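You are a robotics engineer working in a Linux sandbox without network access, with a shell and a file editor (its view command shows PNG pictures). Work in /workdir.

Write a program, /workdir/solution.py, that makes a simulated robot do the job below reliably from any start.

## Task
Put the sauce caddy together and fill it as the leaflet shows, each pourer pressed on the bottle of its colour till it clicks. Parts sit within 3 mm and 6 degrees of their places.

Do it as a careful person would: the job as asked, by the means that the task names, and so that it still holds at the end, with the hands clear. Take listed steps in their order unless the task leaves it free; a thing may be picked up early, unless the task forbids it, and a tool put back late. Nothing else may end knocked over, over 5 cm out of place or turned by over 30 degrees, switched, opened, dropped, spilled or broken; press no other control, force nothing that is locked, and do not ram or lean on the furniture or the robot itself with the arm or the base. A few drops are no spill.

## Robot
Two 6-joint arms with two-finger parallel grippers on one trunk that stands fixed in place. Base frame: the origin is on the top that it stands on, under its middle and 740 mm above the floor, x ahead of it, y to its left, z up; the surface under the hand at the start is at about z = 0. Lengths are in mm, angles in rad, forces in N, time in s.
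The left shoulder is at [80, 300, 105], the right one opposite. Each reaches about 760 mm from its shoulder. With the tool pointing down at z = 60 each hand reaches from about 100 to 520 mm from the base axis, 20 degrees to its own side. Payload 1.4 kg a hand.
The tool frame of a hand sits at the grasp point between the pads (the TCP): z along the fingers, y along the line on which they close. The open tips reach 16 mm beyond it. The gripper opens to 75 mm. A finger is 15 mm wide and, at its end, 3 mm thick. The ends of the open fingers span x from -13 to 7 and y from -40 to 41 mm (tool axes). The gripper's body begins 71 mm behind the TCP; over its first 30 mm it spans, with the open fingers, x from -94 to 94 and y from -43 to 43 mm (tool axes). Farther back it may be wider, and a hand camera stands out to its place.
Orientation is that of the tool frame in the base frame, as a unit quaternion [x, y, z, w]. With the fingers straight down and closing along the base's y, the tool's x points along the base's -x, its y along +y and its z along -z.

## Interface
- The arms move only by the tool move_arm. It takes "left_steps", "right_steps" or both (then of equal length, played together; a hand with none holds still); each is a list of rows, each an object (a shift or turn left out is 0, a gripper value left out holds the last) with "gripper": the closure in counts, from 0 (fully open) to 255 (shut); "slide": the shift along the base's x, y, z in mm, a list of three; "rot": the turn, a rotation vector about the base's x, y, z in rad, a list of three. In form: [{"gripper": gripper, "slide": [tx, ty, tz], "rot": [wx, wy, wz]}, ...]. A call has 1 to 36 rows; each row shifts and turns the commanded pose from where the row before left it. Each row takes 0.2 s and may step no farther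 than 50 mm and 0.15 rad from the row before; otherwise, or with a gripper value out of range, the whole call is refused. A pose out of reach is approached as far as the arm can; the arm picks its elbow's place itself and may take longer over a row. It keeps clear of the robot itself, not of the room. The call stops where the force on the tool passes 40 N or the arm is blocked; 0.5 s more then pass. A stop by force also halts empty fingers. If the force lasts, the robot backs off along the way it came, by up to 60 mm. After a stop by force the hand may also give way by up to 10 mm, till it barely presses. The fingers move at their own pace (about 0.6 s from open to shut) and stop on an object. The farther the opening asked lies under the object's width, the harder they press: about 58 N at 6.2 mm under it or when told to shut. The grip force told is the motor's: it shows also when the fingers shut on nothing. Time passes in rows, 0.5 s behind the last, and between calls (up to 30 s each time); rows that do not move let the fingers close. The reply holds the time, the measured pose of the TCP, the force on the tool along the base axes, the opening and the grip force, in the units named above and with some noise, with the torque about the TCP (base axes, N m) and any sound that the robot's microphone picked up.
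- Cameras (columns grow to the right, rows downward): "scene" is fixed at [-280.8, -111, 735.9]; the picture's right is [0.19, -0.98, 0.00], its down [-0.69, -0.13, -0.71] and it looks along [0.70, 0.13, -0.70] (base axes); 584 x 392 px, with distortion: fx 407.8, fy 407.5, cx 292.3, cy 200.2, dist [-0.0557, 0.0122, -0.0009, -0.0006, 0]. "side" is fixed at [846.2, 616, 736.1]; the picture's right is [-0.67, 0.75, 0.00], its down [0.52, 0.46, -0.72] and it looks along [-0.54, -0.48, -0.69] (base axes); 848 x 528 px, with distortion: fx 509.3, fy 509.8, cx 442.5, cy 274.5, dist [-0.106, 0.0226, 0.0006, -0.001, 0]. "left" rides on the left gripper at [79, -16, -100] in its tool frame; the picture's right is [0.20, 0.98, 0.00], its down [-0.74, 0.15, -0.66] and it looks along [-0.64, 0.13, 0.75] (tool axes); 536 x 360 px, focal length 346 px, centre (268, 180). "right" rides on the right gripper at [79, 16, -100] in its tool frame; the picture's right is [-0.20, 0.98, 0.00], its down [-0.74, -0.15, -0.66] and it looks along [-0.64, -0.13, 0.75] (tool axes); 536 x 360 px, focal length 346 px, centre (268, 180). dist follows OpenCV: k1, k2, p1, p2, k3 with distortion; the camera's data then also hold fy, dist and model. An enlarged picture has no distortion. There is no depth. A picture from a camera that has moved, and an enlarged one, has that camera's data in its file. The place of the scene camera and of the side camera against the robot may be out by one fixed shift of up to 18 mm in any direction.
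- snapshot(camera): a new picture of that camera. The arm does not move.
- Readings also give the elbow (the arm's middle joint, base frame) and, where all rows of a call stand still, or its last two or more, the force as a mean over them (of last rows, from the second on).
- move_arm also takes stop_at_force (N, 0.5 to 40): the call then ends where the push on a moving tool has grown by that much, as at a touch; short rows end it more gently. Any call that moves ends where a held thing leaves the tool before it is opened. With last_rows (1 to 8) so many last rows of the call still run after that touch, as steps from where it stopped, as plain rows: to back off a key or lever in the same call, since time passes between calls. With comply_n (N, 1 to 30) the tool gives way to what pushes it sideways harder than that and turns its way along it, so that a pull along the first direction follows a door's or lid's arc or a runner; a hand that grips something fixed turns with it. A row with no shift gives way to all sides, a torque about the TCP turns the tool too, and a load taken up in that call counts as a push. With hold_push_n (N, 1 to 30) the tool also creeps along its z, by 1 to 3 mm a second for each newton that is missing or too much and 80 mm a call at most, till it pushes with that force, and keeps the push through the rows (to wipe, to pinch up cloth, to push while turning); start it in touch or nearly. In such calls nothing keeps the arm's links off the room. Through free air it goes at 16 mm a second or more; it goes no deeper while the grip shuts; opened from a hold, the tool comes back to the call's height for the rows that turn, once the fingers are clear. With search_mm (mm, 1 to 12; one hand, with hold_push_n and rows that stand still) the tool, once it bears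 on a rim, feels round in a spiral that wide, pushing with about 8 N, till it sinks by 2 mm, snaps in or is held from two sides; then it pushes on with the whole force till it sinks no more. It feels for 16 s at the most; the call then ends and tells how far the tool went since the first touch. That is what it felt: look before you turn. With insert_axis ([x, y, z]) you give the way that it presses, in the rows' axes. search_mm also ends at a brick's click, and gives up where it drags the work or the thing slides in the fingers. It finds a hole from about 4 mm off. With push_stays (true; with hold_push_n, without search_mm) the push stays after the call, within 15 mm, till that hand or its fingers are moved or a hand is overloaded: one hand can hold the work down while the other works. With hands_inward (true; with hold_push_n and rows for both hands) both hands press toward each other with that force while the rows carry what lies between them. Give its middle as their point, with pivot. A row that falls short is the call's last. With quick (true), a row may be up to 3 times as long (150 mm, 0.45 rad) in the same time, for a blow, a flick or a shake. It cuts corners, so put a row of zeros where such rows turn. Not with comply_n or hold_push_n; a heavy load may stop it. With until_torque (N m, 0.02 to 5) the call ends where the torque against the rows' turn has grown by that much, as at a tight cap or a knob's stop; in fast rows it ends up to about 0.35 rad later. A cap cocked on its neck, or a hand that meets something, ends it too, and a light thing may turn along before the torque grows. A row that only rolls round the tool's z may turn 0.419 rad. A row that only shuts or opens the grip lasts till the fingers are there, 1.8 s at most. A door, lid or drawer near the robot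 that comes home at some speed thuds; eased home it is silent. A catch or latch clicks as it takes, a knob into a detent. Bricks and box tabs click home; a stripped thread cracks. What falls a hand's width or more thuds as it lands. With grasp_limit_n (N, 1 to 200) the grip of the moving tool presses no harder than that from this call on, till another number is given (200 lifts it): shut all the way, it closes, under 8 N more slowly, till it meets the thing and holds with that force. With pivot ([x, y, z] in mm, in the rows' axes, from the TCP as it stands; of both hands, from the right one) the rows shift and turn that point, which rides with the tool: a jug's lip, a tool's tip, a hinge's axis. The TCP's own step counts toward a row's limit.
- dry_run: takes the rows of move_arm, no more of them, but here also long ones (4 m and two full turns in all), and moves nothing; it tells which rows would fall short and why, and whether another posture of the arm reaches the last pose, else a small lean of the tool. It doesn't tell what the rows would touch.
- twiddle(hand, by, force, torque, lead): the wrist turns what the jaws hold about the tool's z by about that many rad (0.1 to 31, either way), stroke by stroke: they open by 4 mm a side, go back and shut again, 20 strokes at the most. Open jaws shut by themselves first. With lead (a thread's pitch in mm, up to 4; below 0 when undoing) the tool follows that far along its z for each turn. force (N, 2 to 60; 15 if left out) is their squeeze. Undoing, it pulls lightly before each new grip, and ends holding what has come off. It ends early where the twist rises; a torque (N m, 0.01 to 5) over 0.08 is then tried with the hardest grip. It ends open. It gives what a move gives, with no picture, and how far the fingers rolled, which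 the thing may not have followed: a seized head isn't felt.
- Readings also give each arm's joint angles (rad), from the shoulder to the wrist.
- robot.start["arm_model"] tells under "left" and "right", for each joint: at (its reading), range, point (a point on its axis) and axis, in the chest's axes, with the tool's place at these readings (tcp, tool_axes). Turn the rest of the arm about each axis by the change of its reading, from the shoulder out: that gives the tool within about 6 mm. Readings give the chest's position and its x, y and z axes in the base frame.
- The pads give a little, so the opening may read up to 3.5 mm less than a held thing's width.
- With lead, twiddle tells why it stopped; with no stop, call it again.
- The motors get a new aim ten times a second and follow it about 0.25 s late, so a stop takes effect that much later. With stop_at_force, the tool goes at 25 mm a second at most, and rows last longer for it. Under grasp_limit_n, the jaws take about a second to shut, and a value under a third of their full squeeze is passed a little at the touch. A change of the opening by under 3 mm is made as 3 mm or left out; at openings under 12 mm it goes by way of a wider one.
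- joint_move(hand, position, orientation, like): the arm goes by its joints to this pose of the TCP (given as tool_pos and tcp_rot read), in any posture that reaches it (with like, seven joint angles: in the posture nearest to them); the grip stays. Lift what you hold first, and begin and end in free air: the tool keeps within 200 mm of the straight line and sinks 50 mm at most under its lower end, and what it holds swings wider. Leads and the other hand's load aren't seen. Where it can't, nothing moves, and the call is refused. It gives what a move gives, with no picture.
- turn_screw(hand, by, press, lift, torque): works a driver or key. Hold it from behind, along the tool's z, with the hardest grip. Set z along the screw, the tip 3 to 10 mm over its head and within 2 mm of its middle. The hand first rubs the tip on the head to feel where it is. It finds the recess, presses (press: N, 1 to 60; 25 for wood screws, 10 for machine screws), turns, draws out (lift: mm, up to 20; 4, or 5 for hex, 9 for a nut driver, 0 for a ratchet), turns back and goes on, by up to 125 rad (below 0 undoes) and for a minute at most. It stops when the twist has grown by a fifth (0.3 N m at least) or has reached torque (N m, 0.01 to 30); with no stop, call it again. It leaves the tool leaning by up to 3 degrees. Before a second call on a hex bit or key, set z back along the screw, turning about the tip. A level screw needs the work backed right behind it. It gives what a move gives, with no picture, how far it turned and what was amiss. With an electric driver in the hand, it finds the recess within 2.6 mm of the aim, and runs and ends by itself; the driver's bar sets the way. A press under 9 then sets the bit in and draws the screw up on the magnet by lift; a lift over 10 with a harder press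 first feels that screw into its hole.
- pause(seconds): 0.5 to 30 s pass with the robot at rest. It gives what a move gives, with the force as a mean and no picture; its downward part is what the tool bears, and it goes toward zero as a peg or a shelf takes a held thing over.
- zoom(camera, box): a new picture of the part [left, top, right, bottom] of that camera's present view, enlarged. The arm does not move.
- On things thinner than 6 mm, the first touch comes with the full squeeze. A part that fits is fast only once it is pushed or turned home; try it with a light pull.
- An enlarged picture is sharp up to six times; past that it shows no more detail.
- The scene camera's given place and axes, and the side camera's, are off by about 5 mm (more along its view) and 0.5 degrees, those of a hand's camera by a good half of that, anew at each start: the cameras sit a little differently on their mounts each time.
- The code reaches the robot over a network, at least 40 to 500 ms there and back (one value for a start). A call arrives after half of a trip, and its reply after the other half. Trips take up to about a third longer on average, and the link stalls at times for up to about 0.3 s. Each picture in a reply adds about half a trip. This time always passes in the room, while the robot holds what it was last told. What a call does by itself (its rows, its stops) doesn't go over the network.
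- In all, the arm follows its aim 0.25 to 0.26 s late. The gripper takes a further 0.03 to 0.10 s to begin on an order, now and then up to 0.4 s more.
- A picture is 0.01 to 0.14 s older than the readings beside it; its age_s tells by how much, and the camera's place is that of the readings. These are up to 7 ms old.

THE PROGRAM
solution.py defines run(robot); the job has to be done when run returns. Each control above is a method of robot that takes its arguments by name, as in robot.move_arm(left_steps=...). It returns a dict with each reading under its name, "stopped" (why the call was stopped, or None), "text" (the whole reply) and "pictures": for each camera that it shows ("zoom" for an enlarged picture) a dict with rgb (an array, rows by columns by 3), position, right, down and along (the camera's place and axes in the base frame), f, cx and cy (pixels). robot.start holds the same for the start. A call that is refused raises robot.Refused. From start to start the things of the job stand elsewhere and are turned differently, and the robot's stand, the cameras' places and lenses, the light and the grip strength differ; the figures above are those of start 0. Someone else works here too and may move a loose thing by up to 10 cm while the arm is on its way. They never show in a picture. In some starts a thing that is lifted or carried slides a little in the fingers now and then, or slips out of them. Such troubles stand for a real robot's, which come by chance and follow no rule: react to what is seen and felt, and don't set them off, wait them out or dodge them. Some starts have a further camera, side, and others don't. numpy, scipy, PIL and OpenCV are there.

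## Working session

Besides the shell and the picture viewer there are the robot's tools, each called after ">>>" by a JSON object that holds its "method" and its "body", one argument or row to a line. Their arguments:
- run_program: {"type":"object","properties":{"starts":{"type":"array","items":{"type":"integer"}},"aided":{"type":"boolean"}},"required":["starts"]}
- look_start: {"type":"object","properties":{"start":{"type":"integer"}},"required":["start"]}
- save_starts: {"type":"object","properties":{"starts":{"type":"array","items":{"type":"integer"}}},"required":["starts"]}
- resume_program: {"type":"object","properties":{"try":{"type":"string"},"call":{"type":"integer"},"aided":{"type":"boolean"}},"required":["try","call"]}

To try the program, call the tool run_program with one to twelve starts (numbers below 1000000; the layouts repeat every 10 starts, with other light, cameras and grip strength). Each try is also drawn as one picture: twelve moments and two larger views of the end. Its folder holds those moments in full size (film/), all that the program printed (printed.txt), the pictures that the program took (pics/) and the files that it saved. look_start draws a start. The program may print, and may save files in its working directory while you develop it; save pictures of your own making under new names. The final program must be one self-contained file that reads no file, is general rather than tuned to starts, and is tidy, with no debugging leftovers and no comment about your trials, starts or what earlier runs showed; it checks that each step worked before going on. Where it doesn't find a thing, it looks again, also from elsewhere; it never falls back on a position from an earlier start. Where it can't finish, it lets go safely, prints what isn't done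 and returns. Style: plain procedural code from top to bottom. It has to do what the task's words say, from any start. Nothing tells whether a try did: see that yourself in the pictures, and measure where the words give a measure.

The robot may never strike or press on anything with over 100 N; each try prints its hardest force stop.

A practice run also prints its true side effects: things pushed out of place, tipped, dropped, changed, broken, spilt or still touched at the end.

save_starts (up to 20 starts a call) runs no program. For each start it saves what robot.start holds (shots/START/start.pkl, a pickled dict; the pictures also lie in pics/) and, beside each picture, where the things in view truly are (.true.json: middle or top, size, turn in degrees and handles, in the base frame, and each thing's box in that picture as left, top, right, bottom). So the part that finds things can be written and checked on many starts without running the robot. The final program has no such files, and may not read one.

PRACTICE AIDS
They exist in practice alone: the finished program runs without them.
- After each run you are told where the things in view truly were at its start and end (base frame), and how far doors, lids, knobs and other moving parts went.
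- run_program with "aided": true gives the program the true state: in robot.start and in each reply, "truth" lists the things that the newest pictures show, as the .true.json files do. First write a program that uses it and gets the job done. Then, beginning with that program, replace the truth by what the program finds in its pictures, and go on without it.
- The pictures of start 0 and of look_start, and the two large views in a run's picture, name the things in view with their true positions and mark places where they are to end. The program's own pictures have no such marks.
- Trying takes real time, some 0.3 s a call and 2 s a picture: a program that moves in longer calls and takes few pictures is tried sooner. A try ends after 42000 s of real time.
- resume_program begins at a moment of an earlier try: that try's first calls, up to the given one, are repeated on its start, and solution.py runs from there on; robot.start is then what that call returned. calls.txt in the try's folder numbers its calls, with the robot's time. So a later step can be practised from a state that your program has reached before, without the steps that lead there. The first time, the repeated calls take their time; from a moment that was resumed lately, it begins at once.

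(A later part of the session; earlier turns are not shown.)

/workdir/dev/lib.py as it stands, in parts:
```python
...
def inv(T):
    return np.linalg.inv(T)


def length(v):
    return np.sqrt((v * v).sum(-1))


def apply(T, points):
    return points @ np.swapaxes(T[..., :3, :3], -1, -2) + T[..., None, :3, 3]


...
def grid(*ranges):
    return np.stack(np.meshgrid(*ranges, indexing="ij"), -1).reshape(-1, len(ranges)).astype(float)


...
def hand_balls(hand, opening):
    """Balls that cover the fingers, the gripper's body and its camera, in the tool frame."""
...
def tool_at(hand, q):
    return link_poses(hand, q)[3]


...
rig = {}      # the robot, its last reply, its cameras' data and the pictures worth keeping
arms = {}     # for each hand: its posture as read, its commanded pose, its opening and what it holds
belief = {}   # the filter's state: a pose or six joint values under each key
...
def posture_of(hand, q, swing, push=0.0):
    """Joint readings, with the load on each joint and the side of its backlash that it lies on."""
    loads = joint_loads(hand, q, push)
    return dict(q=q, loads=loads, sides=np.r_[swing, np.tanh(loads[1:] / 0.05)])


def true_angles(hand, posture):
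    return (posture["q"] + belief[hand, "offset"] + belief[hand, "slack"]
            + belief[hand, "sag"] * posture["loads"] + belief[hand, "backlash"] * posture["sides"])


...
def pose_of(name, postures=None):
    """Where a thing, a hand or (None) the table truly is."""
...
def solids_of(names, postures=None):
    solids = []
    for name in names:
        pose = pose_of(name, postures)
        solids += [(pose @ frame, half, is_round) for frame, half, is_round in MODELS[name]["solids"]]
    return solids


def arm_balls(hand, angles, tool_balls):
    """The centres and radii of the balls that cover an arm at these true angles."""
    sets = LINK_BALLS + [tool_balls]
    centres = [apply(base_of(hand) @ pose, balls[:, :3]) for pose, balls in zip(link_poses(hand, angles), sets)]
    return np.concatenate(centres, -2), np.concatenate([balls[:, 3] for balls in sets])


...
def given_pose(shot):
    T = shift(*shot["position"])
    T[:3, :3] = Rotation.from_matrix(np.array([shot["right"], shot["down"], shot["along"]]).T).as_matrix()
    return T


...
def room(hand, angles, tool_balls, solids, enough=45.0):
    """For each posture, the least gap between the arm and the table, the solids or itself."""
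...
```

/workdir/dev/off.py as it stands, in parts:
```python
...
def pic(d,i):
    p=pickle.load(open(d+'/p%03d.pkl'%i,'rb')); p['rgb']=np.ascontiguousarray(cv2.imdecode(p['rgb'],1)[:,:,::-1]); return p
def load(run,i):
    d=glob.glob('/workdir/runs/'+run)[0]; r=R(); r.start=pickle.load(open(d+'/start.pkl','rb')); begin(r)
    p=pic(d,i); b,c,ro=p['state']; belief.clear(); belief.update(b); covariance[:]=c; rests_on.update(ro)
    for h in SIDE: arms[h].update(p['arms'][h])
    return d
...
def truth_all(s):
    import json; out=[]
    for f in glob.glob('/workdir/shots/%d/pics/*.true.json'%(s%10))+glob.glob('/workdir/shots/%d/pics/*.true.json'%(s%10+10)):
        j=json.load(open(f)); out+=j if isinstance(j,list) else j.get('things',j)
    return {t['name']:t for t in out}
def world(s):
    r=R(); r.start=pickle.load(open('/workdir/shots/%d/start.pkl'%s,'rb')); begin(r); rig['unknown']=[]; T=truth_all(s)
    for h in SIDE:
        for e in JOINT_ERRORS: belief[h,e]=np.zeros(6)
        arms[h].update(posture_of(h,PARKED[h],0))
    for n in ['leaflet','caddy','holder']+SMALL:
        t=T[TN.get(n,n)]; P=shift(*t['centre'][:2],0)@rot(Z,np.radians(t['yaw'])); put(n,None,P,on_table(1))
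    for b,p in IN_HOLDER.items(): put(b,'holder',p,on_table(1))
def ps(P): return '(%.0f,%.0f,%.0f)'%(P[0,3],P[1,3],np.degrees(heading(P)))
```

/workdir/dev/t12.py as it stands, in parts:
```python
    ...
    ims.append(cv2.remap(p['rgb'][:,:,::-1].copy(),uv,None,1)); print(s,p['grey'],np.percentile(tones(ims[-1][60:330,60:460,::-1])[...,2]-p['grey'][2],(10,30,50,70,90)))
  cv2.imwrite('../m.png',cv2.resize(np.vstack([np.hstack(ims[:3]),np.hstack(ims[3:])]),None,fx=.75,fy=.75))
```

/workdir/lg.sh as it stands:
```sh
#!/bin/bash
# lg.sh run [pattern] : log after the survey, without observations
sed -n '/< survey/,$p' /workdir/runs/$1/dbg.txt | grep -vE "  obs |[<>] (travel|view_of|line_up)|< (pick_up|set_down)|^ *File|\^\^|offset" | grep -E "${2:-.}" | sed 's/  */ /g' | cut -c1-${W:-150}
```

```bash
cd /workdir; for s in 38 42 51 47 49 56; do echo == $s; ./lg.sh 017_start$s 'SETBACK|JUMP|SCORE|INSPECT|STOPPED|lose|cpu [0-9]+$' | uniq -c -f1 | cut -c1-150 | grep -v 'STOPPED touch'; done; tail -50 runs/017_start45/dbg.txt | cut -c1-150 | grep -v obs
```

```text
== 38
      2  217 STOPPED stopped in row 3 (left hand): touch
      1  340 JUMP handle board [ 1. -6.7 -1.4] on left at [297.0, 331.0, 127.0] tilt 1
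      1  343 JUMP handle board [-5.8 2.5 4.7] on left at [293.0, 332.0, 123.0] tilt 1
      1  460 JUMP blue bottle [4.7 0.4 2. ] on left at [318.0, 170.0, 127.0] tilt 18
      1  730 JUMP chilli pot [-28. 81. 0.] on None at [213.0, 81.0, 39.0] tilt 0
      1  730 SETBACK the chilli pot is not where it was
      1  768 > lose chilli pot
      1  768 < lose None cpu 0.0
      1  778 JUMP chilli pot [ 28. -82.3 -0.1] on None at [213.0, 81.0, 39.0] tilt 0
      1  929 INSPECT [] [np.float64(0.5), np.float64(0.8), np.float64(0.8), np.float64(0.6), np.float64(0.8), np.float64(0.9), 0.0, 0.0, 0.0, np.float
      1  936 SCORE fir 0.6 sec 0.8 han 1.4/1 red 0.4 blu 0.6 yel 1.8 red 0.7 blu 0.8 yel 1.9 chi 0.4 pep 0.8 too 0.8
      1  936 cpu 99
== 42
      2  300 STOPPED stopped in row 3 (left hand): touch
      1  631 STOPPED stopped in row 2 (left hand): touch
      4  716 STOPPED stopped in row 3 (left hand): touch
      1  849 SETBACK the blue pourer met something
      4  894 STOPPED stopped in row 3 (left hand): touch
      1 1336 INSPECT [] [np.float64(0.3), np.float64(0.2), np.float64(1.0), np.float64(0.8), np.float64(1.0), np.float64(0.3), 0.0, 0.0, 0.0, np.float
      1 1343 SCORE fir 0.3 sec 0.9 han 1.4 red 0.9 blu 1.7 yel 0.5 red 1.1 blu 1.8 yel 0.7 chi 0.8 pep 0.3 too 1.2
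      1 1343 cpu 109
== 51
      1  177 JUMP caddy [-12. -9. 0.] on None at [441.0, -69.0, 23.0] tilt 0
      1  178 JUMP caddy [-13. -9. 0.] on None at [428.0, -78.0, 23.0] tilt 0
      1  179 JUMP caddy [-14. -7. 0.] on None at [414.0, -85.0, 23.0] tilt 0
      1  180 JUMP caddy [-13. -8. 0.] on None at [401.0, -93.0, 23.0] tilt 0
      1  181 JUMP caddy [-14. -8. 0.] on None at [387.0, -101.0, 23.0] tilt 0
      1  182 JUMP caddy [-15. -9. 0.] on None at [372.0, -110.0, 23.0] tilt 0
      1  183 JUMP caddy [81.3 49.6 0. ] on None at [372.0, -109.0, 23.0] tilt 0
      1  204 JUMP holder [-15. -5. 0.] on None at [718.0, -112.0, 9.0] tilt 0
      1  204 JUMP first divider [-18. -5. 0.] on holder at [730.0, -54.0, 25.0] tilt 0
      1  204 JUMP second divider [-15. -5. 0.] on holder at [718.0, -112.0, 25.0] tilt 0
      1  204 JUMP handle board [-13. -6. 0.] on holder at [705.0, -171.0, 80.0] tilt 0
      1  205 JUMP holder [-17. -7. 0.] on None at [701.0, -119.0, 9.0] tilt 0
      1  205 JUMP first divider [-19. -6. 0.] on holder at [711.0, -60.0, 25.0] tilt 0
      1  205 JUMP second divider [-17. -7. 0.] on holder at [701.0, -119.0, 25.0] tilt 0
      1  205 JUMP handle board [-13. -7. 0.] on holder at [692.0, -178.0, 80.0] tilt 0
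      1  206 JUMP holder [-15. -7. 0.] on None at [686.0, -126.0, 9.0] tilt 0
      1  206 JUMP first divider [-18. -6. 0.] on holder at [693.0, -66.0, 25.0] tilt 0
      1  206 JUMP second divider [-15. -7. 0.] on holder at [686.0, -126.0, 25.0] tilt 0
      1  206 JUMP handle board [-12. -7. 0.] on holder at [680.0, -185.0, 80.0] tilt 0
      1  207 JUMP holder [-16. -8. 0.] on None at [670.0, -134.0, 9.0] tilt 0
      1  207 JUMP first divider [-19. -8. 0.] on holder at [674.0, -74.0, 25.0] tilt 0
      1  207 JUMP second divider [-16. -8. 0.] on holder at [670.0, -134.0, 25.0] tilt 0
      1  207 JUMP handle board [-13. -8. 0.] on holder at [667.0, -193.0, 80.0] tilt 0
      1  208 JUMP holder [-15. -6. 0.] on None at [655.0, -140.0, 9.0] tilt 0
      1  208 JUMP first divider [-18. -7. 0.] on holder at [656.0, -81.0, 25.0] tilt 0
      1  208 JUMP second divider [-14. 53. 0.] on holder at [656.0, -81.0, 25.0] tilt 0
      1  208 JUMP handle board [-12. -7. 0.] on holder at [655.0, -200.0, 80.0] tilt 0
      1  209 JUMP holder [-16. -7. 0.] on None at [639.0, -147.0, 9.0] tilt 0
      1  209 JUMP first divider [-19. -7. 0.] on holder at [637.0, -88.0, 25.0] tilt 0
      1  209 JUMP second divider [-19. -7. 0.] on holder at [637.0, -88.0, 25.0] tilt 0
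      1  209 JUMP handle board [-14. -7. 0.] on holder at [641.0, -207.0, 80.0] tilt 0
      1  210 JUMP holder [93.5 40.5 -0.1] on None at [639.0, -147.0, 9.0] tilt 0
      1  210 JUMP first divider [111.8 38.6 -0.1] on holder at [638.0, -88.0, 25.0] tilt 0
      1  210 JUMP second divider [ 96.5 -18.6 -0.1] on holder at [640.0, -147.0, 25.0] tilt 0
      1  210 JUMP handle board [76.2 41.2 -0.1] on holder at [641.0, -208.0, 80.0] tilt 0
      1  260 STOPPED stopped in row 3 (right hand): touch
      1  326 JUMP handle board [10. 0. 0.] on holder at [651.0, -205.0, 80.0] tilt 0
      1  360 STOPPED stopped in row 6 (right hand): touch
      1  369 JUMP handle board [-11.1 -4.8 1.5] on right at [376.0, -103.0, 124.0] tilt 2
      1  395 JUMP caddy [4. 4. 0.] on None at [375.0, -104.0, 23.0] tilt 0
      1  395 JUMP first divider [5. 3. 0.] on caddy at [349.0, -118.0, 26.0] tilt 0
      1  395 JUMP second divider [5. 3. 0.] on caddy at [401.0, -90.0, 26.0] tilt 0
      1  446 JUMP holder [15. 4. 0.] on None at [655.0, -139.0, 9.0] tilt 0
      1  448 JUMP holder [15. 6. 0.] on None at [670.0, -133.0, 9.0] tilt 0
      1  448 JUMP holder [16. 5. 0.] on None at [686.0, -128.0, 9.0] tilt 0
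      1  450 JUMP holder [16. 7. 0.] on None at [702.0, -121.0, 9.0] tilt 0
      1  451 JUMP holder [17. 6. 0.] on None at [719.0, -115.0, 9.0] tilt 0
      1  452 JUMP holder [14. 5. 0.] on None at [733.0, -110.0, 9.0] tilt 0
      1  454 JUMP holder [-92.2 -34.9 -0.2] on None at [733.0, -110.0, 9.0] tilt 0
      1  526 STOPPED stopped in row 2 (right hand): touch
      1  696 JUMP blue bottle [ 6.6 -10.8 -2.2] on left at [358.0, -73.0, 60.0] tilt 6
      1  697 JUMP blue bottle [-2.9 4.1 1.1] on left at [357.0, -73.0, 61.0] tilt 7
      1  704 JUMP blue bottle [ 4.9 -5.7 0.3] on caddy at [361.0, -79.0, 58.0] tilt 0
      1  704 JUMP blue pourer [ 8.8 -12.5 -0.7] on blue bottle at [361.0, -79.0, 112.0] tilt 0
      1  712 JUMP blue bottle [-6.4 7.9 -0.6] on caddy at [361.0, -79.0, 58.0] tilt 0
      1  712 JUMP blue pourer [-6.4 8. -0.7] on blue bottle at [361.0, -79.0, 112.0] tilt 0
      1  931 STOPPED stopped in row 2 (right hand): touch
      1  954 INSPECT [] [np.float64(0.3), np.float64(0.3), np.float64(0.5), np.float64(0.2), np.float64(0.5), np.float64(0.7), 0.0, 0.0, 0.0, np.float
      1  962 SCORE fir 1.3 sec 1.1 han 1.0 red 0.7 blu 0.2 yel 1.8 red 0.8 blu 0.5 yel 1.8 chi 1.1 pep 0.9 too 1.0
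      1  962 cpu 95
== 47
      1  163 JUMP holder [-15. 8. 0.] on None at [702.0, 28.0, 9.0] tilt 0
      1  163 JUMP first divider [-12. 8. 0.] on holder at [713.0, 87.0, 25.0] tilt 0
      1  163 JUMP second divider [-16. 7. 0.] on holder at [702.0, 27.0, 25.0] tilt 0
      1  163 JUMP handle board [-18. 8. 0.] on holder at [692.0, -32.0, 80.0] tilt 0
      1  164 JUMP holder [-16. 7. 0.] on None at [686.0, 35.0, 9.0] tilt 0
      1  164 JUMP first divider [-13. 6. 0.] on holder at [700.0, 93.0, 25.0] tilt 0
      1  164 JUMP second divider [-16. 7. 0.] on holder at [686.0, 34.0, 25.0] tilt 0
      1  164 JUMP handle board [-19. 8. 0.] on holder at [673.0, -24.0, 80.0] tilt 0
      1  165 JUMP holder [-17. 5. 0.] on None at [669.0, 40.0, 9.0] tilt 0
      1  165 JUMP first divider [-14. 5. 0.] on holder at [686.0, 98.0, 25.0] tilt 0
      1  165 JUMP second divider [-16. 6. 0.] on holder at [670.0, 40.0, 25.0] tilt 0
      1  165 JUMP handle board [-20. 6. 0.] on holder at [653.0, -18.0, 80.0] tilt 0
      1  166 JUMP holder [-16. 6. 0.] on None at [653.0, 46.0, 9.0] tilt 0
      1  166 JUMP first divider [-13. 5. 0.] on holder at [673.0, 103.0, 25.0] tilt 0
      1  166 JUMP second divider [-17. 6. 0.] on holder at [653.0, 46.0, 25.0] tilt 0
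      1  166 JUMP handle board [-19. 7. 0.] on holder at [634.0, -11.0, 80.0] tilt 0
      1  167 JUMP holder [-15. 8. 0.] on None at [638.0, 54.0, 9.0] tilt 0
      1  167 JUMP first divider [-12. 7. 0.] on holder at [661.0, 110.0, 25.0] tilt 0
      1  167 JUMP second divider [-15. 8. 0.] on holder at [638.0, 54.0, 25.0] tilt 0
      1  167 JUMP handle board [-18. 9. 0.] on holder at [616.0, -2.0, 80.0] tilt 0
      1  168 JUMP holder [-16. 7. 0.] on None at [622.0, 61.0, 9.0] tilt 0
      1  168 JUMP first divider [-14. 5. 0.] on holder at [647.0, 115.0, 25.0] tilt 0
      1  168 JUMP second divider [-16. 6. 0.] on holder at [622.0, 60.0, 25.0] tilt 0
      1  168 JUMP handle board [-18. 7. 0.] on holder at [598.0, 5.0, 80.0] tilt 0
      1  169 JUMP holder [ 92.6 -39.7 -0. ] on None at [622.0, 61.0, 9.0] tilt 0
      1  169 JUMP first divider [ 75.8 -35. -0.1] on holder at [647.0, 115.0, 25.0] tilt 0
      1  169 JUMP second divider [ 92.7 -39.7 -0. ] on holder at [622.0, 60.0, 25.0] tilt 0
      1  169 JUMP handle board [109.6 -44.4 -0. ] on holder at [598.0, 5.0, 80.0] tilt 0
      1  258 STOPPED stopped in row 7 (left hand): touch
      2  276 STOPPED stopped in row 3 (left hand): touch
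      1  337 JUMP handle board [ 9. -4. 0.] on holder at [606.0, 1.0, 80.0] tilt 0
      1  349 JUMP handle board [-0.4 5. -0.5] on left at [406.0, -20.0, 127.0] tilt 1
      1  351 JUMP handle board [-9.5 2.9 3.3] on left at [398.0, -18.0, 122.0] tilt 1
      1  382 JUMP holder [13. -5. 0.] on None at [637.0, 53.0, 9.0] tilt 0
      1  384 JUMP holder [15. -7. 0.] on None at [652.0, 46.0, 9.0] tilt 0
      1  385 JUMP holder [16. -7. 0.] on None at [668.0, 39.0, 9.0] tilt 0
      1  386 JUMP holder [16. -7. 0.] on None at [684.0, 32.0, 9.0] tilt 0
      1  387 JUMP holder [15. -6. 0.] on None at [699.0, 26.0, 9.0] tilt 0
      1  388 JUMP holder [17. -7. 0.] on None at [716.0, 19.0, 9.0] tilt 0
      1  389 JUMP holder [-90.8 38.9 0. ] on None at [716.0, 19.0, 9.0] tilt 0
      1  424 STOPPED stopped in row 2 (right hand): touch
      1  436 STOPPED stopped in row 6 (right hand): touch
      1  647 STOPPED stopped in row 4 (right hand): touch
      1  654 STOPPED stopped in row 2 (right hand): touch
      4  712 STOPPED stopped in row 3 (right hand): touch
      1  905 JUMP yellow pourer [4.9 1.9 3.6] on left at [336.0, -44.0, 112.0] tilt 1
      1 1110 INSPECT [] [np.float64(0.3), np.float64(0.2), np.float64(0.4), np.float64(0.3), np.float64(0.6), np.float64(0.9), 0.0, 0.0, 0.0, np.float
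      1 1117 SCORE fir 0.3 sec 0.7 han 0.0 red 1.7 blu 0.3 yel 1.7 red 1.7 blu 0.6 yel 1.8 chi 1.8 pep 0.7 too 0.8
      1 1117 cpu 114
== 49
      1  189 JUMP caddy [ -4. -10. 0.] on None at [355.0, 119.0, 23.0] tilt 0
      1  191 JUMP caddy [ -5. -11. 0.] on None at [350.0, 108.0, 23.0] tilt 0
      1  193 JUMP caddy [ -4. -10. 0.] on None at [346.0, 98.0, 23.0] tilt 0
      1  195 JUMP caddy [ -5. -12. 0.] on None at [341.0, 86.0, 23.0] tilt 0
      1  197 JUMP caddy [ -5. -11. 0.] on None at [336.0, 75.0, 23.0] tilt 0
      1  199 JUMP caddy [ -1. -11. 0.] on None at [335.0, 64.0, 23.0] tilt 0
      1  200 JUMP caddy [24.8 67. 0.1] on None at [334.0, 64.0, 23.0] tilt 0
      7  259 STOPPED stopped in row 3 (right hand): touch
      1  620 STOPPED stopped in row 2 (left hand): touch
      6  705 STOPPED stopped in row 3 (left hand): touch
      1  807 JUMP red bottle [-5. 5. 0.] on caddy at [269.0, 88.0, 58.0] tilt 2
      1  809 JUMP red bottle [ 2.4 -5.4 -0.7] on left at [268.0, 88.0, 60.0] tilt 2
      1  894 STOPPED stopped in row 3 (left hand): touch
      1  917 JUMP blue pourer [-0.5 3.8 -3.4] on left at [330.0, 91.0, 113.0] tilt 0
      1  927 JUMP blue pourer [ 0.6 -4.2 3.2] on left at [330.0, 90.0, 112.0] tilt 0
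      1  929 JUMP blue bottle [-1. 5. 1.] on caddy at [329.0, 95.0, 58.0] tilt 1
      1  929 JUMP blue pourer [ 0.1 -4. 3.6] on left at [329.0, 94.0, 113.0] tilt 1
      1  931 JUMP blue bottle [ 0.3 -8. 0.3] on left at [331.0, 97.0, 63.0] tilt 1
      1 1066 STOPPED stopped in row 2 (left hand): touch
      1 1107 JUMP chilli pot [-42. 67. 0.] on None at [-59.0, -150.0, 39.0] tilt 0
      1 1107 SETBACK the chilli pot is not where it was
      1 1143 > lose chilli pot
      1 1143 < lose None cpu 0.0
      1 1153 JUMP chilli pot [ 42.9 -66.8 -0. ] on None at [-59.0, -150.0, 39.0] tilt 0
      1 1317 INSPECT [] [np.float64(0.5), np.float64(0.3), np.float64(0.4), np.float64(0.3), np.float64(1.4), np.float64(1.3), 0.0, 0.0, 0.0, np.float
      1 1325 SCORE fir 1.1 sec 1.2 han 1.0 red 1.1 blu 1.6 yel 1.7 red 1.2 blu 1.7 yel 1.8 chi 2.7 pep 1.3 too 0.9
      1 1325 cpu 131
== 56
      1  163 JUMP caddy [-11. 4. 0.] on None at [444.0, 139.0, 23.0] tilt 0
      1  165 JUMP caddy [-15. 7. 0.] on None at [429.0, 146.0, 23.0] tilt 0
      1  166 JUMP caddy [-15. 4. 0.] on None at [414.0, 150.0, 23.0] tilt 0
      1  168 JUMP caddy [-15. 6. 0.] on None at [399.0, 156.0, 23.0] tilt 0
      1  170 JUMP caddy [-15. 8. 0.] on None at [384.0, 164.0, 23.0] tilt 0
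      1  172 JUMP caddy [-15. 7. 0.] on None at [369.0, 171.0, 23.0] tilt 0
      1  173 JUMP caddy [ 85.8 -37. 0. ] on None at [369.0, 172.0, 23.0] tilt 0
      1  190 JUMP first divider [ -1.5 -2.3 -10.1] on left at [488.0, 478.0, 35.0] tilt 3
      1  198 JUMP first divider [2.7 0.7 8.7] on left at [372.0, 142.0, 69.0] tilt 1
      8  207 STOPPED stopped in row 3 (left hand): touch
      1  614 STOPPED stopped in row 2 (left hand): touch
      4  674 STOPPED stopped in row 3 (left hand): touch
      1  756 STOPPED stopped in row 2 (left hand): touch
      1  837 JUMP yellow bottle [-6. 1. 0.] on caddy at [330.0, 226.0, 58.0] tilt 0
      1  840 JUMP yellow bottle [ 8.1 -1.4 -1.1] on left at [325.0, 229.0, 61.0] tilt 1
      1  852 JUMP second divider [ 5. -1.3 -0. ] on caddy at [358.0, 202.0, 26.0] tilt 0
      1 1049 INSPECT [] [np.float64(0.2), np.float64(0.6), np.float64(0.4), np.float64(0.8), np.float64(1.6), np.float64(1.7), 0.0, 0.0, 0.0, np.float
      1 1056 SCORE fir 1.0 sec 0.1 han 1.0 red 0.8 blu 2.1 yel 1.6 red 0.9 blu 2.1 yel 1.7 chi 0.3 pep 1.5 too 1.7
      1 1056 cpu 130
  76 < view_of  cpu 0.1
  76 > view_of right
  76 > travel right
  78 < travel True cpu 0.0
  78 < view_of  cpu 0.1
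  78 > view_of right
  78 > travel right
  81 STOPPED stopped in row 6 (right hand): the arm was blocked (forearm on something outside); the commanded pose is now the measured one
  81 < travel False cpu 0.0
  81 > travel right
  82 < travel True cpu 0.0
  82 < view_of  cpu 0.2
  82 > travel right
  86 < travel True cpu 0.0
  86 < calibrate  cpu 28.0
  86 > view_of right
  86 > travel right
 119 < travel True cpu 0.0
 119 < view_of  cpu 0.1
 119 > view_of right
 119 > travel right
 124 < travel True cpu 0.0
 124 < view_of  cpu 0.1
 124 > view_of left
 124 > travel right
 129 STOPPED stopped in row 19 (right hand): the arm was blocked; the commanded pose is now the measured one
 129 < travel False cpu 0.1
 129 > travel right
 130 STOPPED stopped in row 4 (right hand): the arm was blocked (forearm on something outside); the commanded pose is now the measured one
 130 < travel False cpu 0.0
 130 SCORE fir 229.1 sec 277.3 han 258.6
 130    truth caddy err [-6.5 -3.8 -0. ] yaw 0.3 tilt 0
 130    truth first divider err [-4.7 -1.6  0. ] yaw -0.2 tilt 0
 130    truth second divider err [-4.  -2.7  0. ] yaw -0.2 tilt 0
 130    truth handle board err [-4.7 -3.2  0. ] yaw -0.2 tilt 0
 130 cpu 33
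 130 left offset [-2.63, 0.64, 0.64, 3.79, -1.64, -1.43] sag [0.0, 0.02, -0.08, 0.18, 0.46, 0.0] backlash [-0.02, 0.0, 0.0, 0.01, 0.05, 0.0] slack [0.
 130 right offset [1.99, 0.04, -1.09, -0.86, 0.12, -0.98] sag [0.0, 0.06, 0.06, 0.06, 0.73, -0.0] backlash [-0.03, 0.0, -0.0, -0.0, 0.12, -0.0] slack 
 130 stand [-1.8  0.3 -3.7  0.2 -0.9 -2. ]
 130 scene [-2.2  5.4  3.   0.  -0.  -0.3]
 130 side [-2.8 -2.1 -4.4 -0.4 -0.2 -0.5]
```

```bash
cd /workdir && head -30 runs/017_start45/dbg.txt | cut -c1-150; sed -n 40,75p runs/017_start45/calls.txt | cut -c1-200; cat dev/off.py; cat dev/show.py
```

```text
   0 > survey
   2 > travel left
   5 < travel True cpu 0.0
   7 > travel right
  10 < travel True cpu 0.0
  10 > find_leaflet
  10 < find_leaflet True cpu 0.6
  10 > search caddy
  10   obs 3 side caddy OK sup 0.86 d2 2 n 517 step [-3.5  6.3 10.6 -0.3  0.4 -1.1] sig [18.1 18.4 15.1]
  10   obs 2 scene caddy OK sup 0.85 d2 1 n 517 step [ 5.3  4.1  6.7 -0.2 -0.1  0.1] sig [14.2 14.1 12.8]
  10   obs 0 scene caddy OK sup 0.82 d2 4 n 517 step [ 0.9  0.5  1.2 -0.1 -0.   0.1] sig [1.8 0.7 1.7]
  10   obs 1 side caddy OK sup 0.79 d2 3 n 517 step [ 0.3  0.3  0.4 -0.1  0.   0. ] sig [2.  1.8 3.4]
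  10 < search True cpu 1.3
  10    truth caddy err [-11.2  -4.6   0. ] yaw -180.0 tilt 0
  10 > search holder
  10   obs 5 side holder OK sup 0.70 d2 3 n 384 step [-1.  -1.6  4.4  0.1  0.1 -1.8] sig [8.1 7.7 4.1]
  10   obs 4 scene holder OK sup 0.75 d2 2 n 499 step [-1.8 -0.2  2.3 -0.   0.1 -0.1] sig [1.8 0.9 2.2]
  10   obs 0 scene holder OK sup 0.73 d2 2 n 499 step [ 0.3 -0.1  0.1 -0.   0.   0. ] sig [1.3 0.4 1.9]
  10   obs 1 side holder OK sup 0.69 d2 2 n 383 step [-0.9 -0.7  1.3  0.  -0.   0. ] sig [2.  1.1 3.7]
  10 < search True cpu 2.1
  10 > calibrate
  10 > view_of left
  10 > travel left
  21 < travel True cpu 0.0
  21 < view_of  cpu 0.1
  21   obs 10 left caddy OK sup 0.82 d2 2 n 507 step [28.9 -5.7 21.5 -1.8 -3.5  1.6] sig [29.9 26.5 39. ]
  21 > view_of left
  21 > travel left
  24 < travel True cpu 0.0
  24 < view_of  cpu 0.1
40 66.2 s move_arm
41 66.5 s snapshot
42 68.9 s move_arm
43 69.1 s snapshot
44 72.2 s move_arm
45 72.5 s snapshot
46 75.7 s move_arm
47 75.9 s snapshot
48 78.2 s move_arm
49 78.4 s snapshot
50 80.6 s move_arm
51 82.4 s move_arm
52 82.6 s snapshot
53 86.0 s move_arm
54 109.6 s zoom
55 110.0 s zoom
56 110.3 s zoom
57 110.7 s zoom
58 111.1 s zoom
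59 111.5 s zoom
60 111.8 s zoom
61 112.2 s zoom
62 112.5 s zoom
63 112.9 s zoom
64 113.3 s zoom
65 113.6 s zoom
66 119.1 s move_arm
67 119.4 s snapshot
68 124.0 s move_arm
69 124.2 s snapshot
70 128.8 s move_arm
71 130.2 s move_arm
72 130.5 s snapshot
# offline replay helpers
import pickle,glob,re,cv2,numpy as np,lib
from lib import *
np.set_printoptions(precision=2,suppress=True,linewidth=200)
TN={'red bottle': 'soy bottle', 'blue bottle': 'vinegar bottle', 'yellow bottle': 'oil bottle', 'holder': 'divider holder', 'first divider': 'divider', 'second divider': 'divider'}
class R: pass
def pic(d,i):
    p=pickle.load(open(d+'/p%03d.pkl'%i,'rb')); p['rgb']=np.ascontiguousarray(cv2.imdecode(p['rgb'],1)[:,:,::-1]); return p
def load(run,i):
    d=glob.glob('/workdir/runs/'+run)[0]; r=R(); r.start=pickle.load(open(d+'/start.pkl','rb')); begin(r)
    p=pic(d,i); b,c,ro=p['state']; belief.clear(); belief.update(b); covariance[:]=c; rests_on.update(ro)
    for h in SIDE: arms[h].update(p['arms'][h])
    return d
def truth(s,name):
    for f in glob.glob('/workdir/shots/%d/pics/*.true.json'%(s%10))+glob.glob('/workdir/shots/%d/pics/*.true.json'%(s%10+10)):
        import json; j=json.load(open(f)); j=j if isinstance(j,list) else j.get('things',j)
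        for t in j:
            if t['name']==TN.get(name,name): return np.array(t['centre'],float)
def survey_pics(run):
    d=glob.glob('/workdir/runs/'+run)[0]; t=open(d+'/dbg.txt').read()
    n=int(re.search(r'try (\d+) ',t[t.index('> search red bottle'):]).group(1)); f=int(re.search(r'obs (\d+) ',t[t.index('> calibrate'):]).group(1))
    load(run,n); forget('red bottle'); return [pic(d,i) for i in range(f-2*len(rig['fixed']),n)]
def truth_all(s):
    import json; out=[]
    for f in glob.glob('/workdir/shots/%d/pics/*.true.json'%(s%10))+glob.glob('/workdir/shots/%d/pics/*.true.json'%(s%10+10)):
        j=json.load(open(f)); out+=j if isinstance(j,list) else j.get('things',j)
    return {t['name']:t for t in out}
def world(s):
    r=R(); r.start=pickle.load(open('/workdir/shots/%d/start.pkl'%s,'rb')); begin(r); rig['unknown']=[]; T=truth_all(s)
    for h in SIDE:
        for e in JOINT_ERRORS: belief[h,e]=np.zeros(6)
        arms[h].update(posture_of(h,PARKED[h],0))
    for n in ['leaflet','caddy','holder']+SMALL:
        t=T[TN.get(n,n)]; P=shift(*t['centre'][:2],0)@rot(Z,np.radians(t['yaw'])); put(n,None,P,on_table(1))
    for b,p in IN_HOLDER.items(): put(b,'holder',p,on_table(1))
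def ps(P): return '(%.0f,%.0f,%.0f)'%(P[0,3],P[1,3],np.degrees(heading(P)))
# show.py run ids... : pictures with the fitted outlines
import sys,pickle,cv2,numpy as np,glob
d=glob.glob('/workdir/runs/'+sys.argv[1])[0]; M=[]
f=open(d+'/marks.pkl','rb')
try:
    while True: M.append(pickle.load(f))
except Exception: pass
ims=[]; a=sys.argv[2:]; W=int(a.pop(0)[1:]) if a[0][0]=='w' else 536; bare=a[0]=='bare' and a.pop(0)
for i in map(int,a):
    p=pickle.load(open(d+'/p%03d.pkl'%i,'rb')); im=cv2.imdecode(p['rgb'],1); im=np.clip(255*(im/255.)**.75,0,255).astype('u1'); k=W/im.shape[1]
    im=cv2.resize(im,None,fx=k,fy=k,interpolation=cv2.INTER_AREA if k<1 else cv2.INTER_CUBIC)
    for n,m in ({m[1]:m for m in M if m[0]==i} if not bare else {}).items():
        for u,v in ((m[3]+.5)*k).astype(int):
            if 0<=u<im.shape[1] and 0<=v<im.shape[0]: im[v,u]=(0,255,0) if m[2] else (255,0,255)
    cv2.putText(im,'%d %s'%(i,p['camera']),(3,14),0,.5,(0,255,255)); c=np.zeros((int(W*.675),W,3),'u1'); c[:im.shape[0]]=im[:len(c),:W]; ims.append(c)
n=max(1,min(len(ims),1620//W))
while len(ims)%n: ims.append(ims[0]*0)
cv2.imwrite('/workdir/m.png',np.vstack([np.hstack(ims[i:i+n]) for i in range(0,len(ims),n)]))
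```

View /workdir/runs/017_start45/film.png

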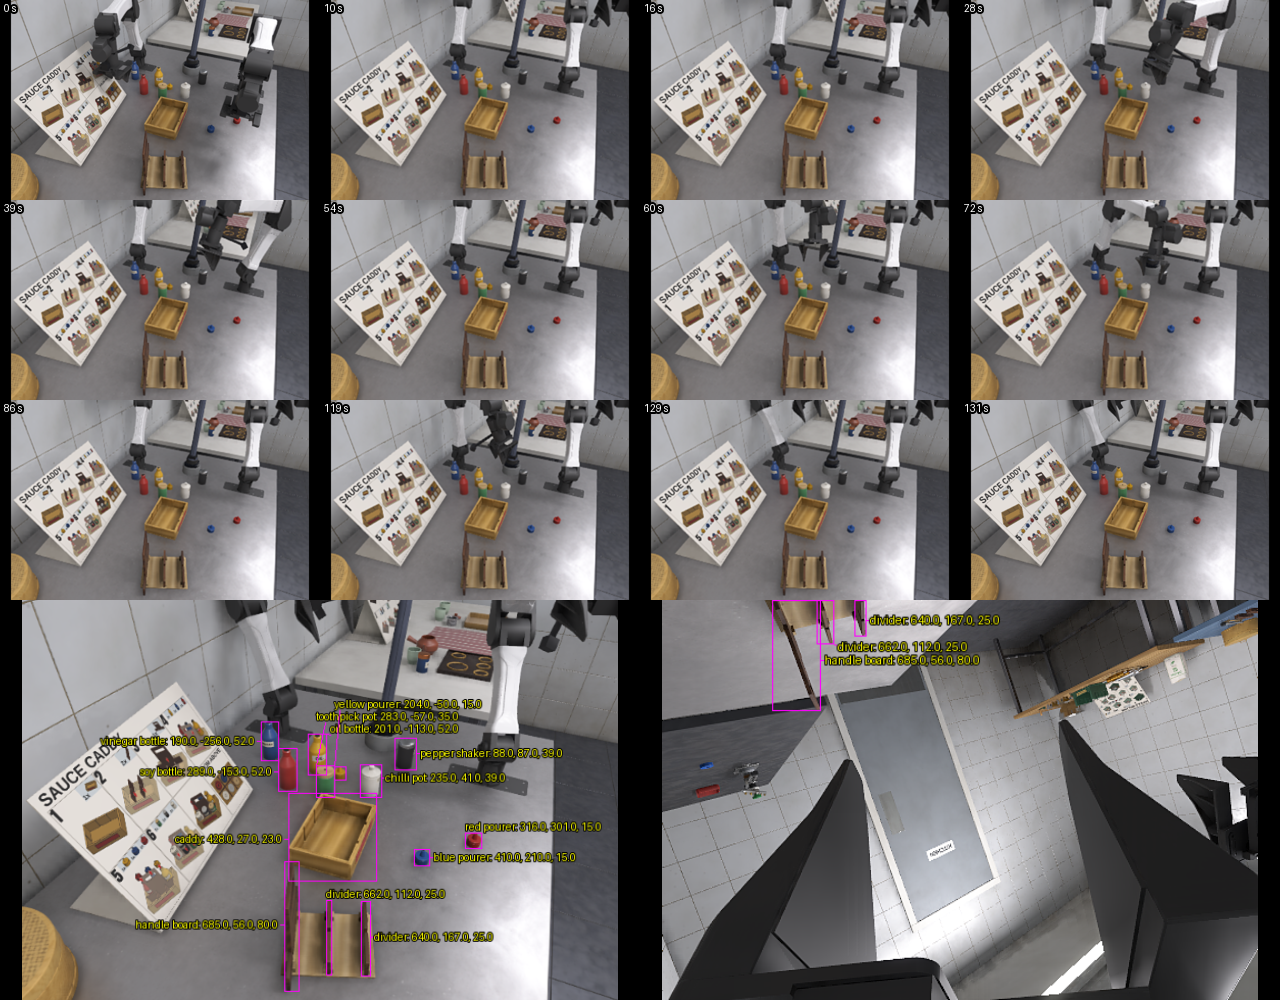

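```bash
cd /workdir/dev && cat > t29.py <<'E'
from off import *
import sys
d=glob.glob('/workdir/runs/017_start45')[0]
n=len(glob.glob(d+'/p*.pkl'))
load('017_start45',n-1)
print('leaflet',ps(pose_of('leaflet')), truth_all(45)['leaflet'])
for i in range(10,n):
    p=pic(d,i)
    if p['camera']=='right':
        q=p['arms']['right']['q']; print(i,p['call'],q, tool_at('right',q)[:3,3], room('right',true_angles('right',p['arms']['right'])[None],hand_balls('right',75),solids_of(['leaflet']),300))
E
python3 t29.py; ls ../runs/017_start45 | grep -v '^p[0-9]'
```

```text
leaflet (537,-303,-172) {'name': 'leaflet', 'centre': [567.0, -286.0, 133.0], 'size': [420.0, 193.0, 265.0], 'yaw': -172.0, 'tilt': 0, 'foot_top_z': [0.0, 265.0]}
19 35 [ 0.66 -0.47  1.93  1.2   1.47 -0.3 ] [ 226.58 -167.56  193.93] [90.21]
20 37 [ 1.14 -0.08  1.73  1.18  1.85  0.46] [203.7  -55.52 167.31] [138.57]
21 39 [ 0.21 -0.11  1.75  1.27  1.24 -1.09] [ 325.8  -223.98  169.19] [47.66]
22 41 [ 0.63  0.33  1.17  1.38  1.65 -0.59] [ 381.24 -111.95  193.37] [155.34]
23 43 [0.86 0.37 1.24 1.35 1.4  0.12] [271.49  -3.64 161.89] [145.12]
24 45 [1.16 0.44 1.22 1.29 1.99 1.16] [251.28  63.2  139.39] [128.08]
25 47 [ 0.59 -0.02  1.55  1.29  1.38 -0.26] [ 291.39 -120.93  198.42] [144.76]
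26 49 [ 0.15 -0.37  1.8   1.4   1.14 -0.49] [ 242.63 -221.07  209.96] [98.52]
27 52 [ 0.82 -0.17  1.7   1.15  1.6   0.08] [255.36 -90.81 200.91] [123.42]
40 67 [ 1.11 -0.06  1.77  1.25  1.19 -1.23] [166.26 -33.54 153.99] [140.43]
41 69 [ 2.72 -0.35  1.97  1.36  2.    1.34] [-115.91 -188.64  159.76] [100.48]
calls.txt
dbg.txt
end.pkl
film
film.png
marks.pkl
pics
printed.txt
solution.py
start.pkl
```

```bash
cd /workdir/dev && cat > t30.py <<'E'
from off import *
import sys
ims=[]
for s in range(10):
    world(s); L=pose_of('leaflet')
    best=None
    for ss in (s,s+10):
        st=pickle.load(open('/workdir/shots/%d/start.pkl'%ss,'rb'))['pictures']
        if 'side' in st: best=st
    st=best or st
    cam='side' if 'side' in st else 'scene'
    sh=st[cam]; C=inv(given_pose(sh)); im=np.ascontiguousarray(sh['rgb'][:,:,::-1]).copy()
    K=np.array([[sh['f'],0,sh['cx']],[0,sh['f'],sh['cy']],[0,0,1]])
    for y,c in ((110,(0,255,0)),(60,(0,0,255))):
        P=apply(C@L,grid(np.arange(-700,900,12),[y],[0])); P=P[(P[:,2]>100)&(length(P[:,:2])<1.2*P[:,2])]
        px=cv2.projectPoints(P,np.zeros(3),np.zeros(3),K,np.array(sh.get('dist',np.zeros(5)),float))[0][:,0]
        for u,v in px: cv2.circle(im,(int(u),int(v)),1,c,-1)
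    im=cv2.resize(im,(530,330),interpolation=cv2.INTER_AREA); cv2.putText(im,str(s),(5,20),0,.7,(0,255,255)); ims.append(im)
    print(s,ps(L))
ims+= [ims[0]*0]*2
cv2.imwrite('../m.png',np.vstack([np.hstack(ims[i:i+3]) for i in range(0,12,3)]))
E
python3 t30.py
```

```text
0 (610,-106,-135)
1 (514,-360,-178)
2 (567,-70,-137)
3 (354,-351,-174)
4 (521,-377,-176)
5 (567,-286,-172)
6 (689,-2,-143)
7 (428,-353,178)
8 (584,-125,-136)
9 (352,-403,177)
```

View /workdir/m.png

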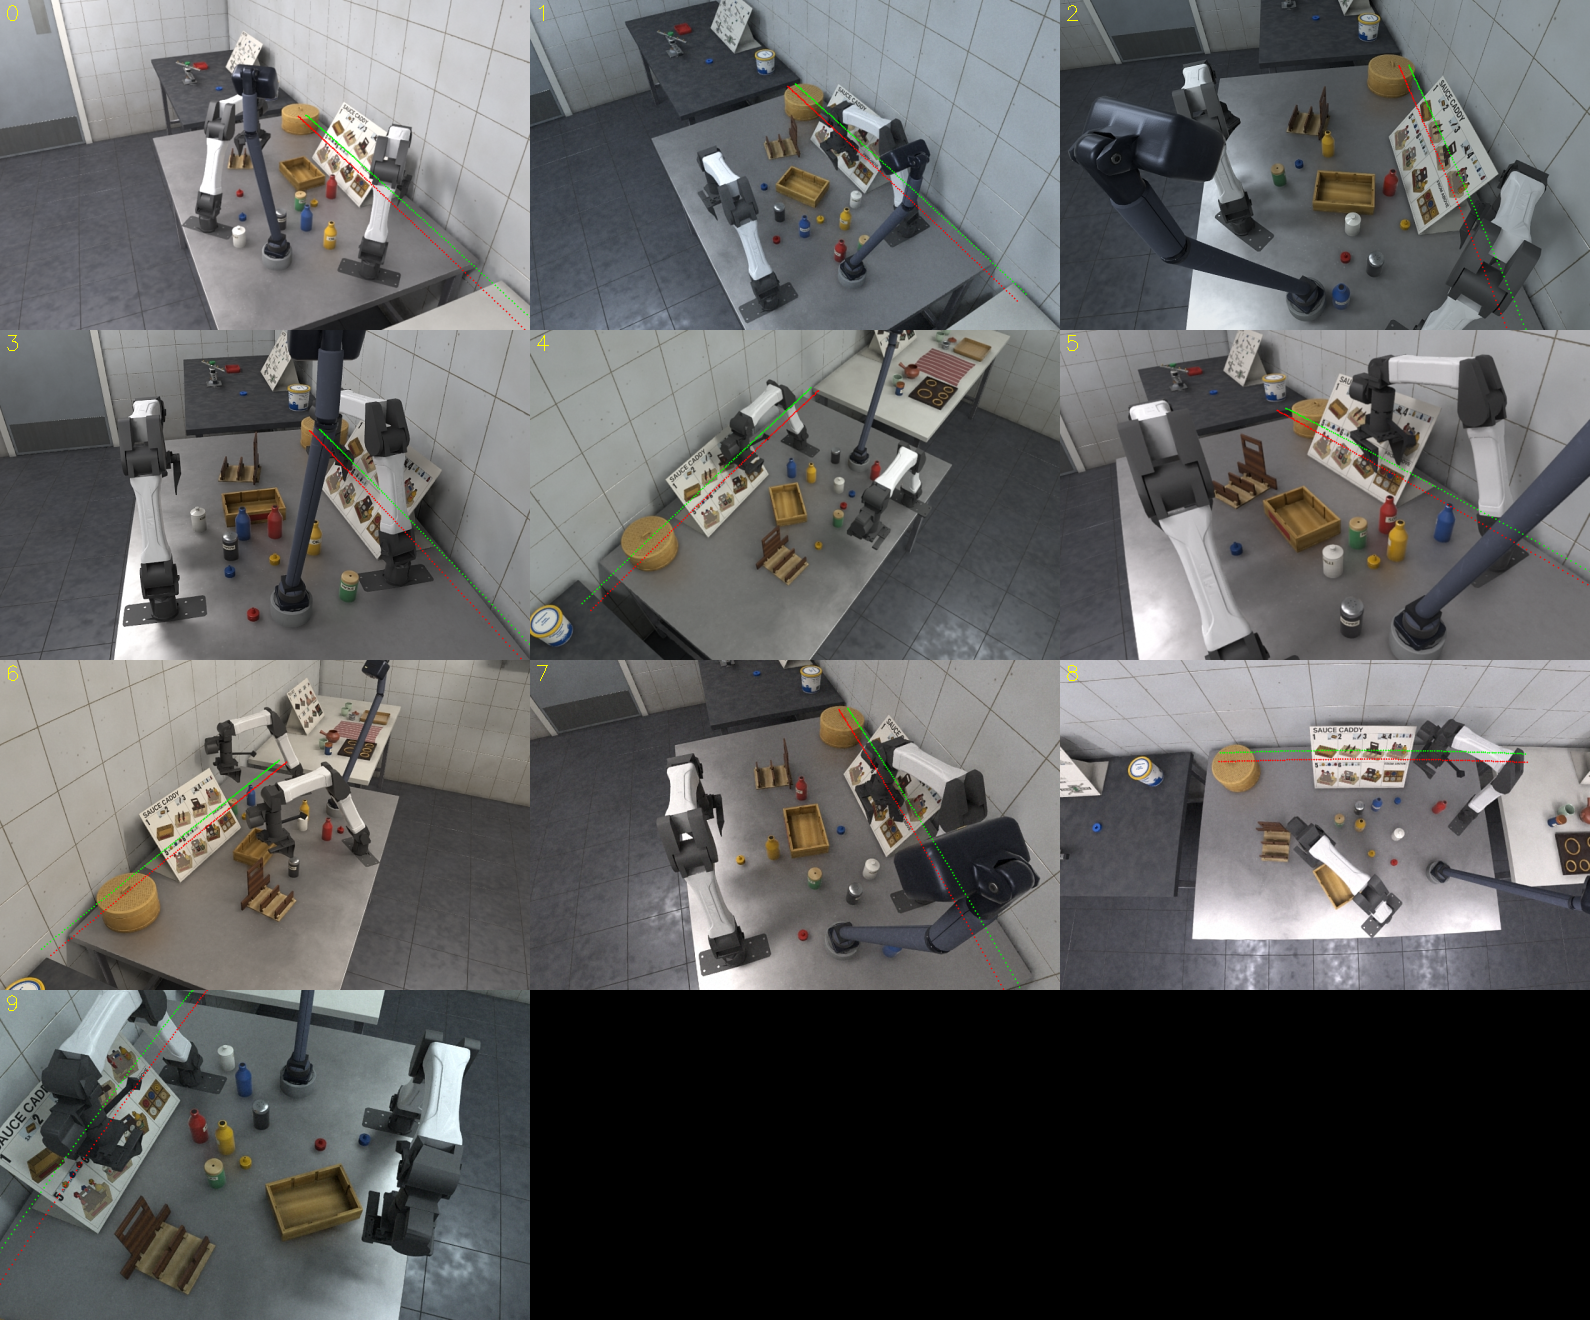

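```bash
cd /workdir && ls runs/017_start45/film runs/017_start45/pics | head -40; cat runs/017_start45/printed.txt | head
```

```text
runs/017_start45/film:
00_0s.png
01_10s.png
02_16s.png
03_28s.png
04_39s.png
05_54s.png
06_60s.png
07_72s.png
08_86s.png
09_119s.png
10_129s.png
11_131s.png

runs/017_start45/pics:
000_left.json
000_left.png
000_right.json
000_right.png
000_scene.json
000_scene.png
000_side.json
000_side.png
006_zoom.json
006_zoom.png
008_zoom.json
008_zoom.png
009_zoom.json
009_zoom.png
010_zoom.json
010_zoom.png
011_zoom.json
011_zoom.png
012_zoom.json
012_zoom.png
014_zoom.json
014_zoom.png
015_zoom.json
015_zoom.png
016_zoom.json
Gave up: the right arm found no way back
Not done: first divider, second divider, handle board, red bottle, blue bottle, yellow bottle, red pourer, blue pourer, yellow pourer, chilli pot, pepper shaker, toothpick pot
```

```bash
cd /workdir && cat > src/extra_probe.py <<'E'
def run(robot):
    s = robot.start
    print({k: v for k, v in s.items() if 'right' in k or k == 'stopped'})
    r = robot.pause(seconds=0.5)
    print({k: v for k, v in r.items() if 'right' in k})
    for c in ('side', 'scene'): robot.snapshot(camera=c)
E
cp src/extra_probe.py solution.py
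```

```text
(no output)
```

>>> {"method": "resume_program", "body": {
  "try": "017_start45",
  "call": 70
}}

```text
start 45: the program ran to its end; ended at 131 s after 3 calls; force stops 0; side effects: none; picture: runs/018_start45/film.png
truly, at the start (base frame, mm): caddy middle [428.0, 27.0, 23.0], turned -177.0 degrees; divider middle [640.0, 167.0, 25.0], turned -158.0 degrees; divider middle [662.0, 112.0, 25.0], turned -158.0 degrees; handle board middle [685.0, 56.0, 80.0], turned -158.0 degrees; soy bottle middle [289.0, -153.0, 52.0], turned -91.0 degrees; vinegar bottle middle [190.0, -256.0, 52.0], turned 95.0 degrees; oil bottle middle [201.0, -113.0, 52.0], turned 130.0 degrees; chilli pot middle [235.0, 41.0, 39.0], turned -162.0 degrees; pepper shaker middle [88.0, 87.0, 39.0], turned -136.0 degrees; toothpick pot middle [283.0, -57.0, 35.0], turned -60.0 degrees; red pourer middle [316.0, 301.0, 15.0], turned 126.0 degrees; blue pourer middle [410.0, 210.0, 15.0], turned -11.0 degrees; yellow pourer middle [204.0, -50.0, 15.0], turned 98.0 degrees; leaflet middle [567.0, -286.0, 133.0], turned -172.0 degrees; divider holder middle [662.0, 112.0, 9.0], turned -158.0 degrees
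truly, at the end (base frame, mm): caddy middle [428.0, 27.0, 23.0], turned -177.0 degrees; divider middle [640.0, 167.0, 25.0], turned -158.0 degrees; divider middle [662.0, 112.0, 25.0], turned -158.0 degrees; handle board middle [685.0, 56.0, 80.0], turned -158.0 degrees; soy bottle middle [289.0, -153.0, 52.0], turned -91.0 degrees; vinegar bottle middle [190.0, -256.0, 52.0], turned 95.0 degrees; oil bottle middle [201.0, -113.0, 52.0], turned 130.0 degrees; chilli pot middle [235.0, 41.0, 39.0], turned -162.0 degrees; pepper shaker middle [88.0, 87.0, 39.0], turned -136.0 degrees; toothpick pot middle [283.0, -57.0, 35.0], turned -60.0 degrees; red pourer middle [316.0, 301.0, 15.0], turned 126.0 degrees; blue pourer middle [410.0, 210.0, 15.0], turned -11.0 degrees; yellow pourer middle [204.0, -50.0, 15.0], turned 98.0 degrees
{'stopped': 'stopped in row 19 (right hand): the arm was blocked; the commanded pose is now the measured one', 'right_tool_pos': [149.1, -85.7, 335.8], 'right_tcp_rot': [-0.318, 0.845, 0.249, 0.35], 'right_force': [-0.5, -0.7, -1.8], 'right_wrist_torque': [0.04, -0.01, -0.03], 'right_width': 74.9, 'right_grasp_force': 0.1, 'right_joint angles': [1.246, -0.478, 0.0, 1.484, 1.265, 1.777, 0.431], 'right_elbow': [28.1, -396.1, 338.9], "right joints allow a turn about the tool's z of": [1.745, -2.793], 'the right forearm leant on something, up to 11 N': '', 'stopped in row 19 (right hand)': 'the arm was blocked; the commanded pose is now the measured one'}
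{'right_tool_pos': [149.0, -85.5, 335.9], 'right_tcp_rot': [-0.318, 0.845, 0.249, 0.35], 'right_force': [-1.1, 0.0, -0.7], 'right_mean force': [-0.09, -0.07, -1.65], 'right_wrist_torque': [0.01, 0.01, 0.0], 'right_width': 74.9, 'right_grasp_force': 0.1, 'right_joint angles': [1.246, -0.476, 0.0, 1.484, 1.265, 1.778, 0.431], 'right_elbow': [28.2, -395.9, 340.0]}
```

```bash
cd /workdir/dev && ls ../runs/018_start45/pics; cat > t31.py <<'E'
from off import *
import json
d=load('017_start45',41)
b,c,ro,eyes=pickle.load(open(d+'/end.pkl','rb')); belief.update(b)
q=np.array([1.246, -0.476,1.484, 1.265, 1.778, 0.431]); arms['right'].update(posture_of('right',q,0))
ims=[]
for cam in ('side','scene'):
    f=sorted(glob.glob('../runs/018_start45/pics/*_%s.png'%cam))[-1]; im=cv2.imread(f); sh=rig['shots'][cam]
    k=3; im=cv2.resize(im,None,fx=k,fy=k,interpolation=cv2.INTER_CUBIC)
    K=np.array([[sh['f'],0,sh['cx']],[0,sh['f'],sh['cy']],[0,0,1]])
    C=inv(rig['eyes'][cam]@belief[cam])
    cs,rs=arm_balls('right',true_angles('right',arms['right']),hand_balls('right',75))
    P=apply(C,cs[:15]); px=cv2.projectPoints(P,np.zeros(3),np.zeros(3),K,np.array(sh.get('dist',np.zeros(5)),float))[0][:,0]
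    for (u,v),r,p in zip(px,rs,P): cv2.circle(im,(int(u*k),int(v*k)),int(k*r*sh['f']/p[2]),(0,255,0),1)
    u,v=(px[4]*k).astype(int); print(cam,px[4]); u=np.clip(u,300,im.shape[1]-300); v=np.clip(v,300,im.shape[0]-300); ims.append(im[v-300:v+300,u-300:u+300])
cv2.imwrite('../m.png',np.hstack(ims))
print(room('right',true_angles('right',arms['right'])[None],hand_balls('right',75),solids_of(['leaflet']),300))
E
python3 t31.py
```

```text
090_side.json
090_side.png
091_scene.json
091_scene.png
side [454.22  63.29]
scene [222.65   5.7 ]
[39.46]
```

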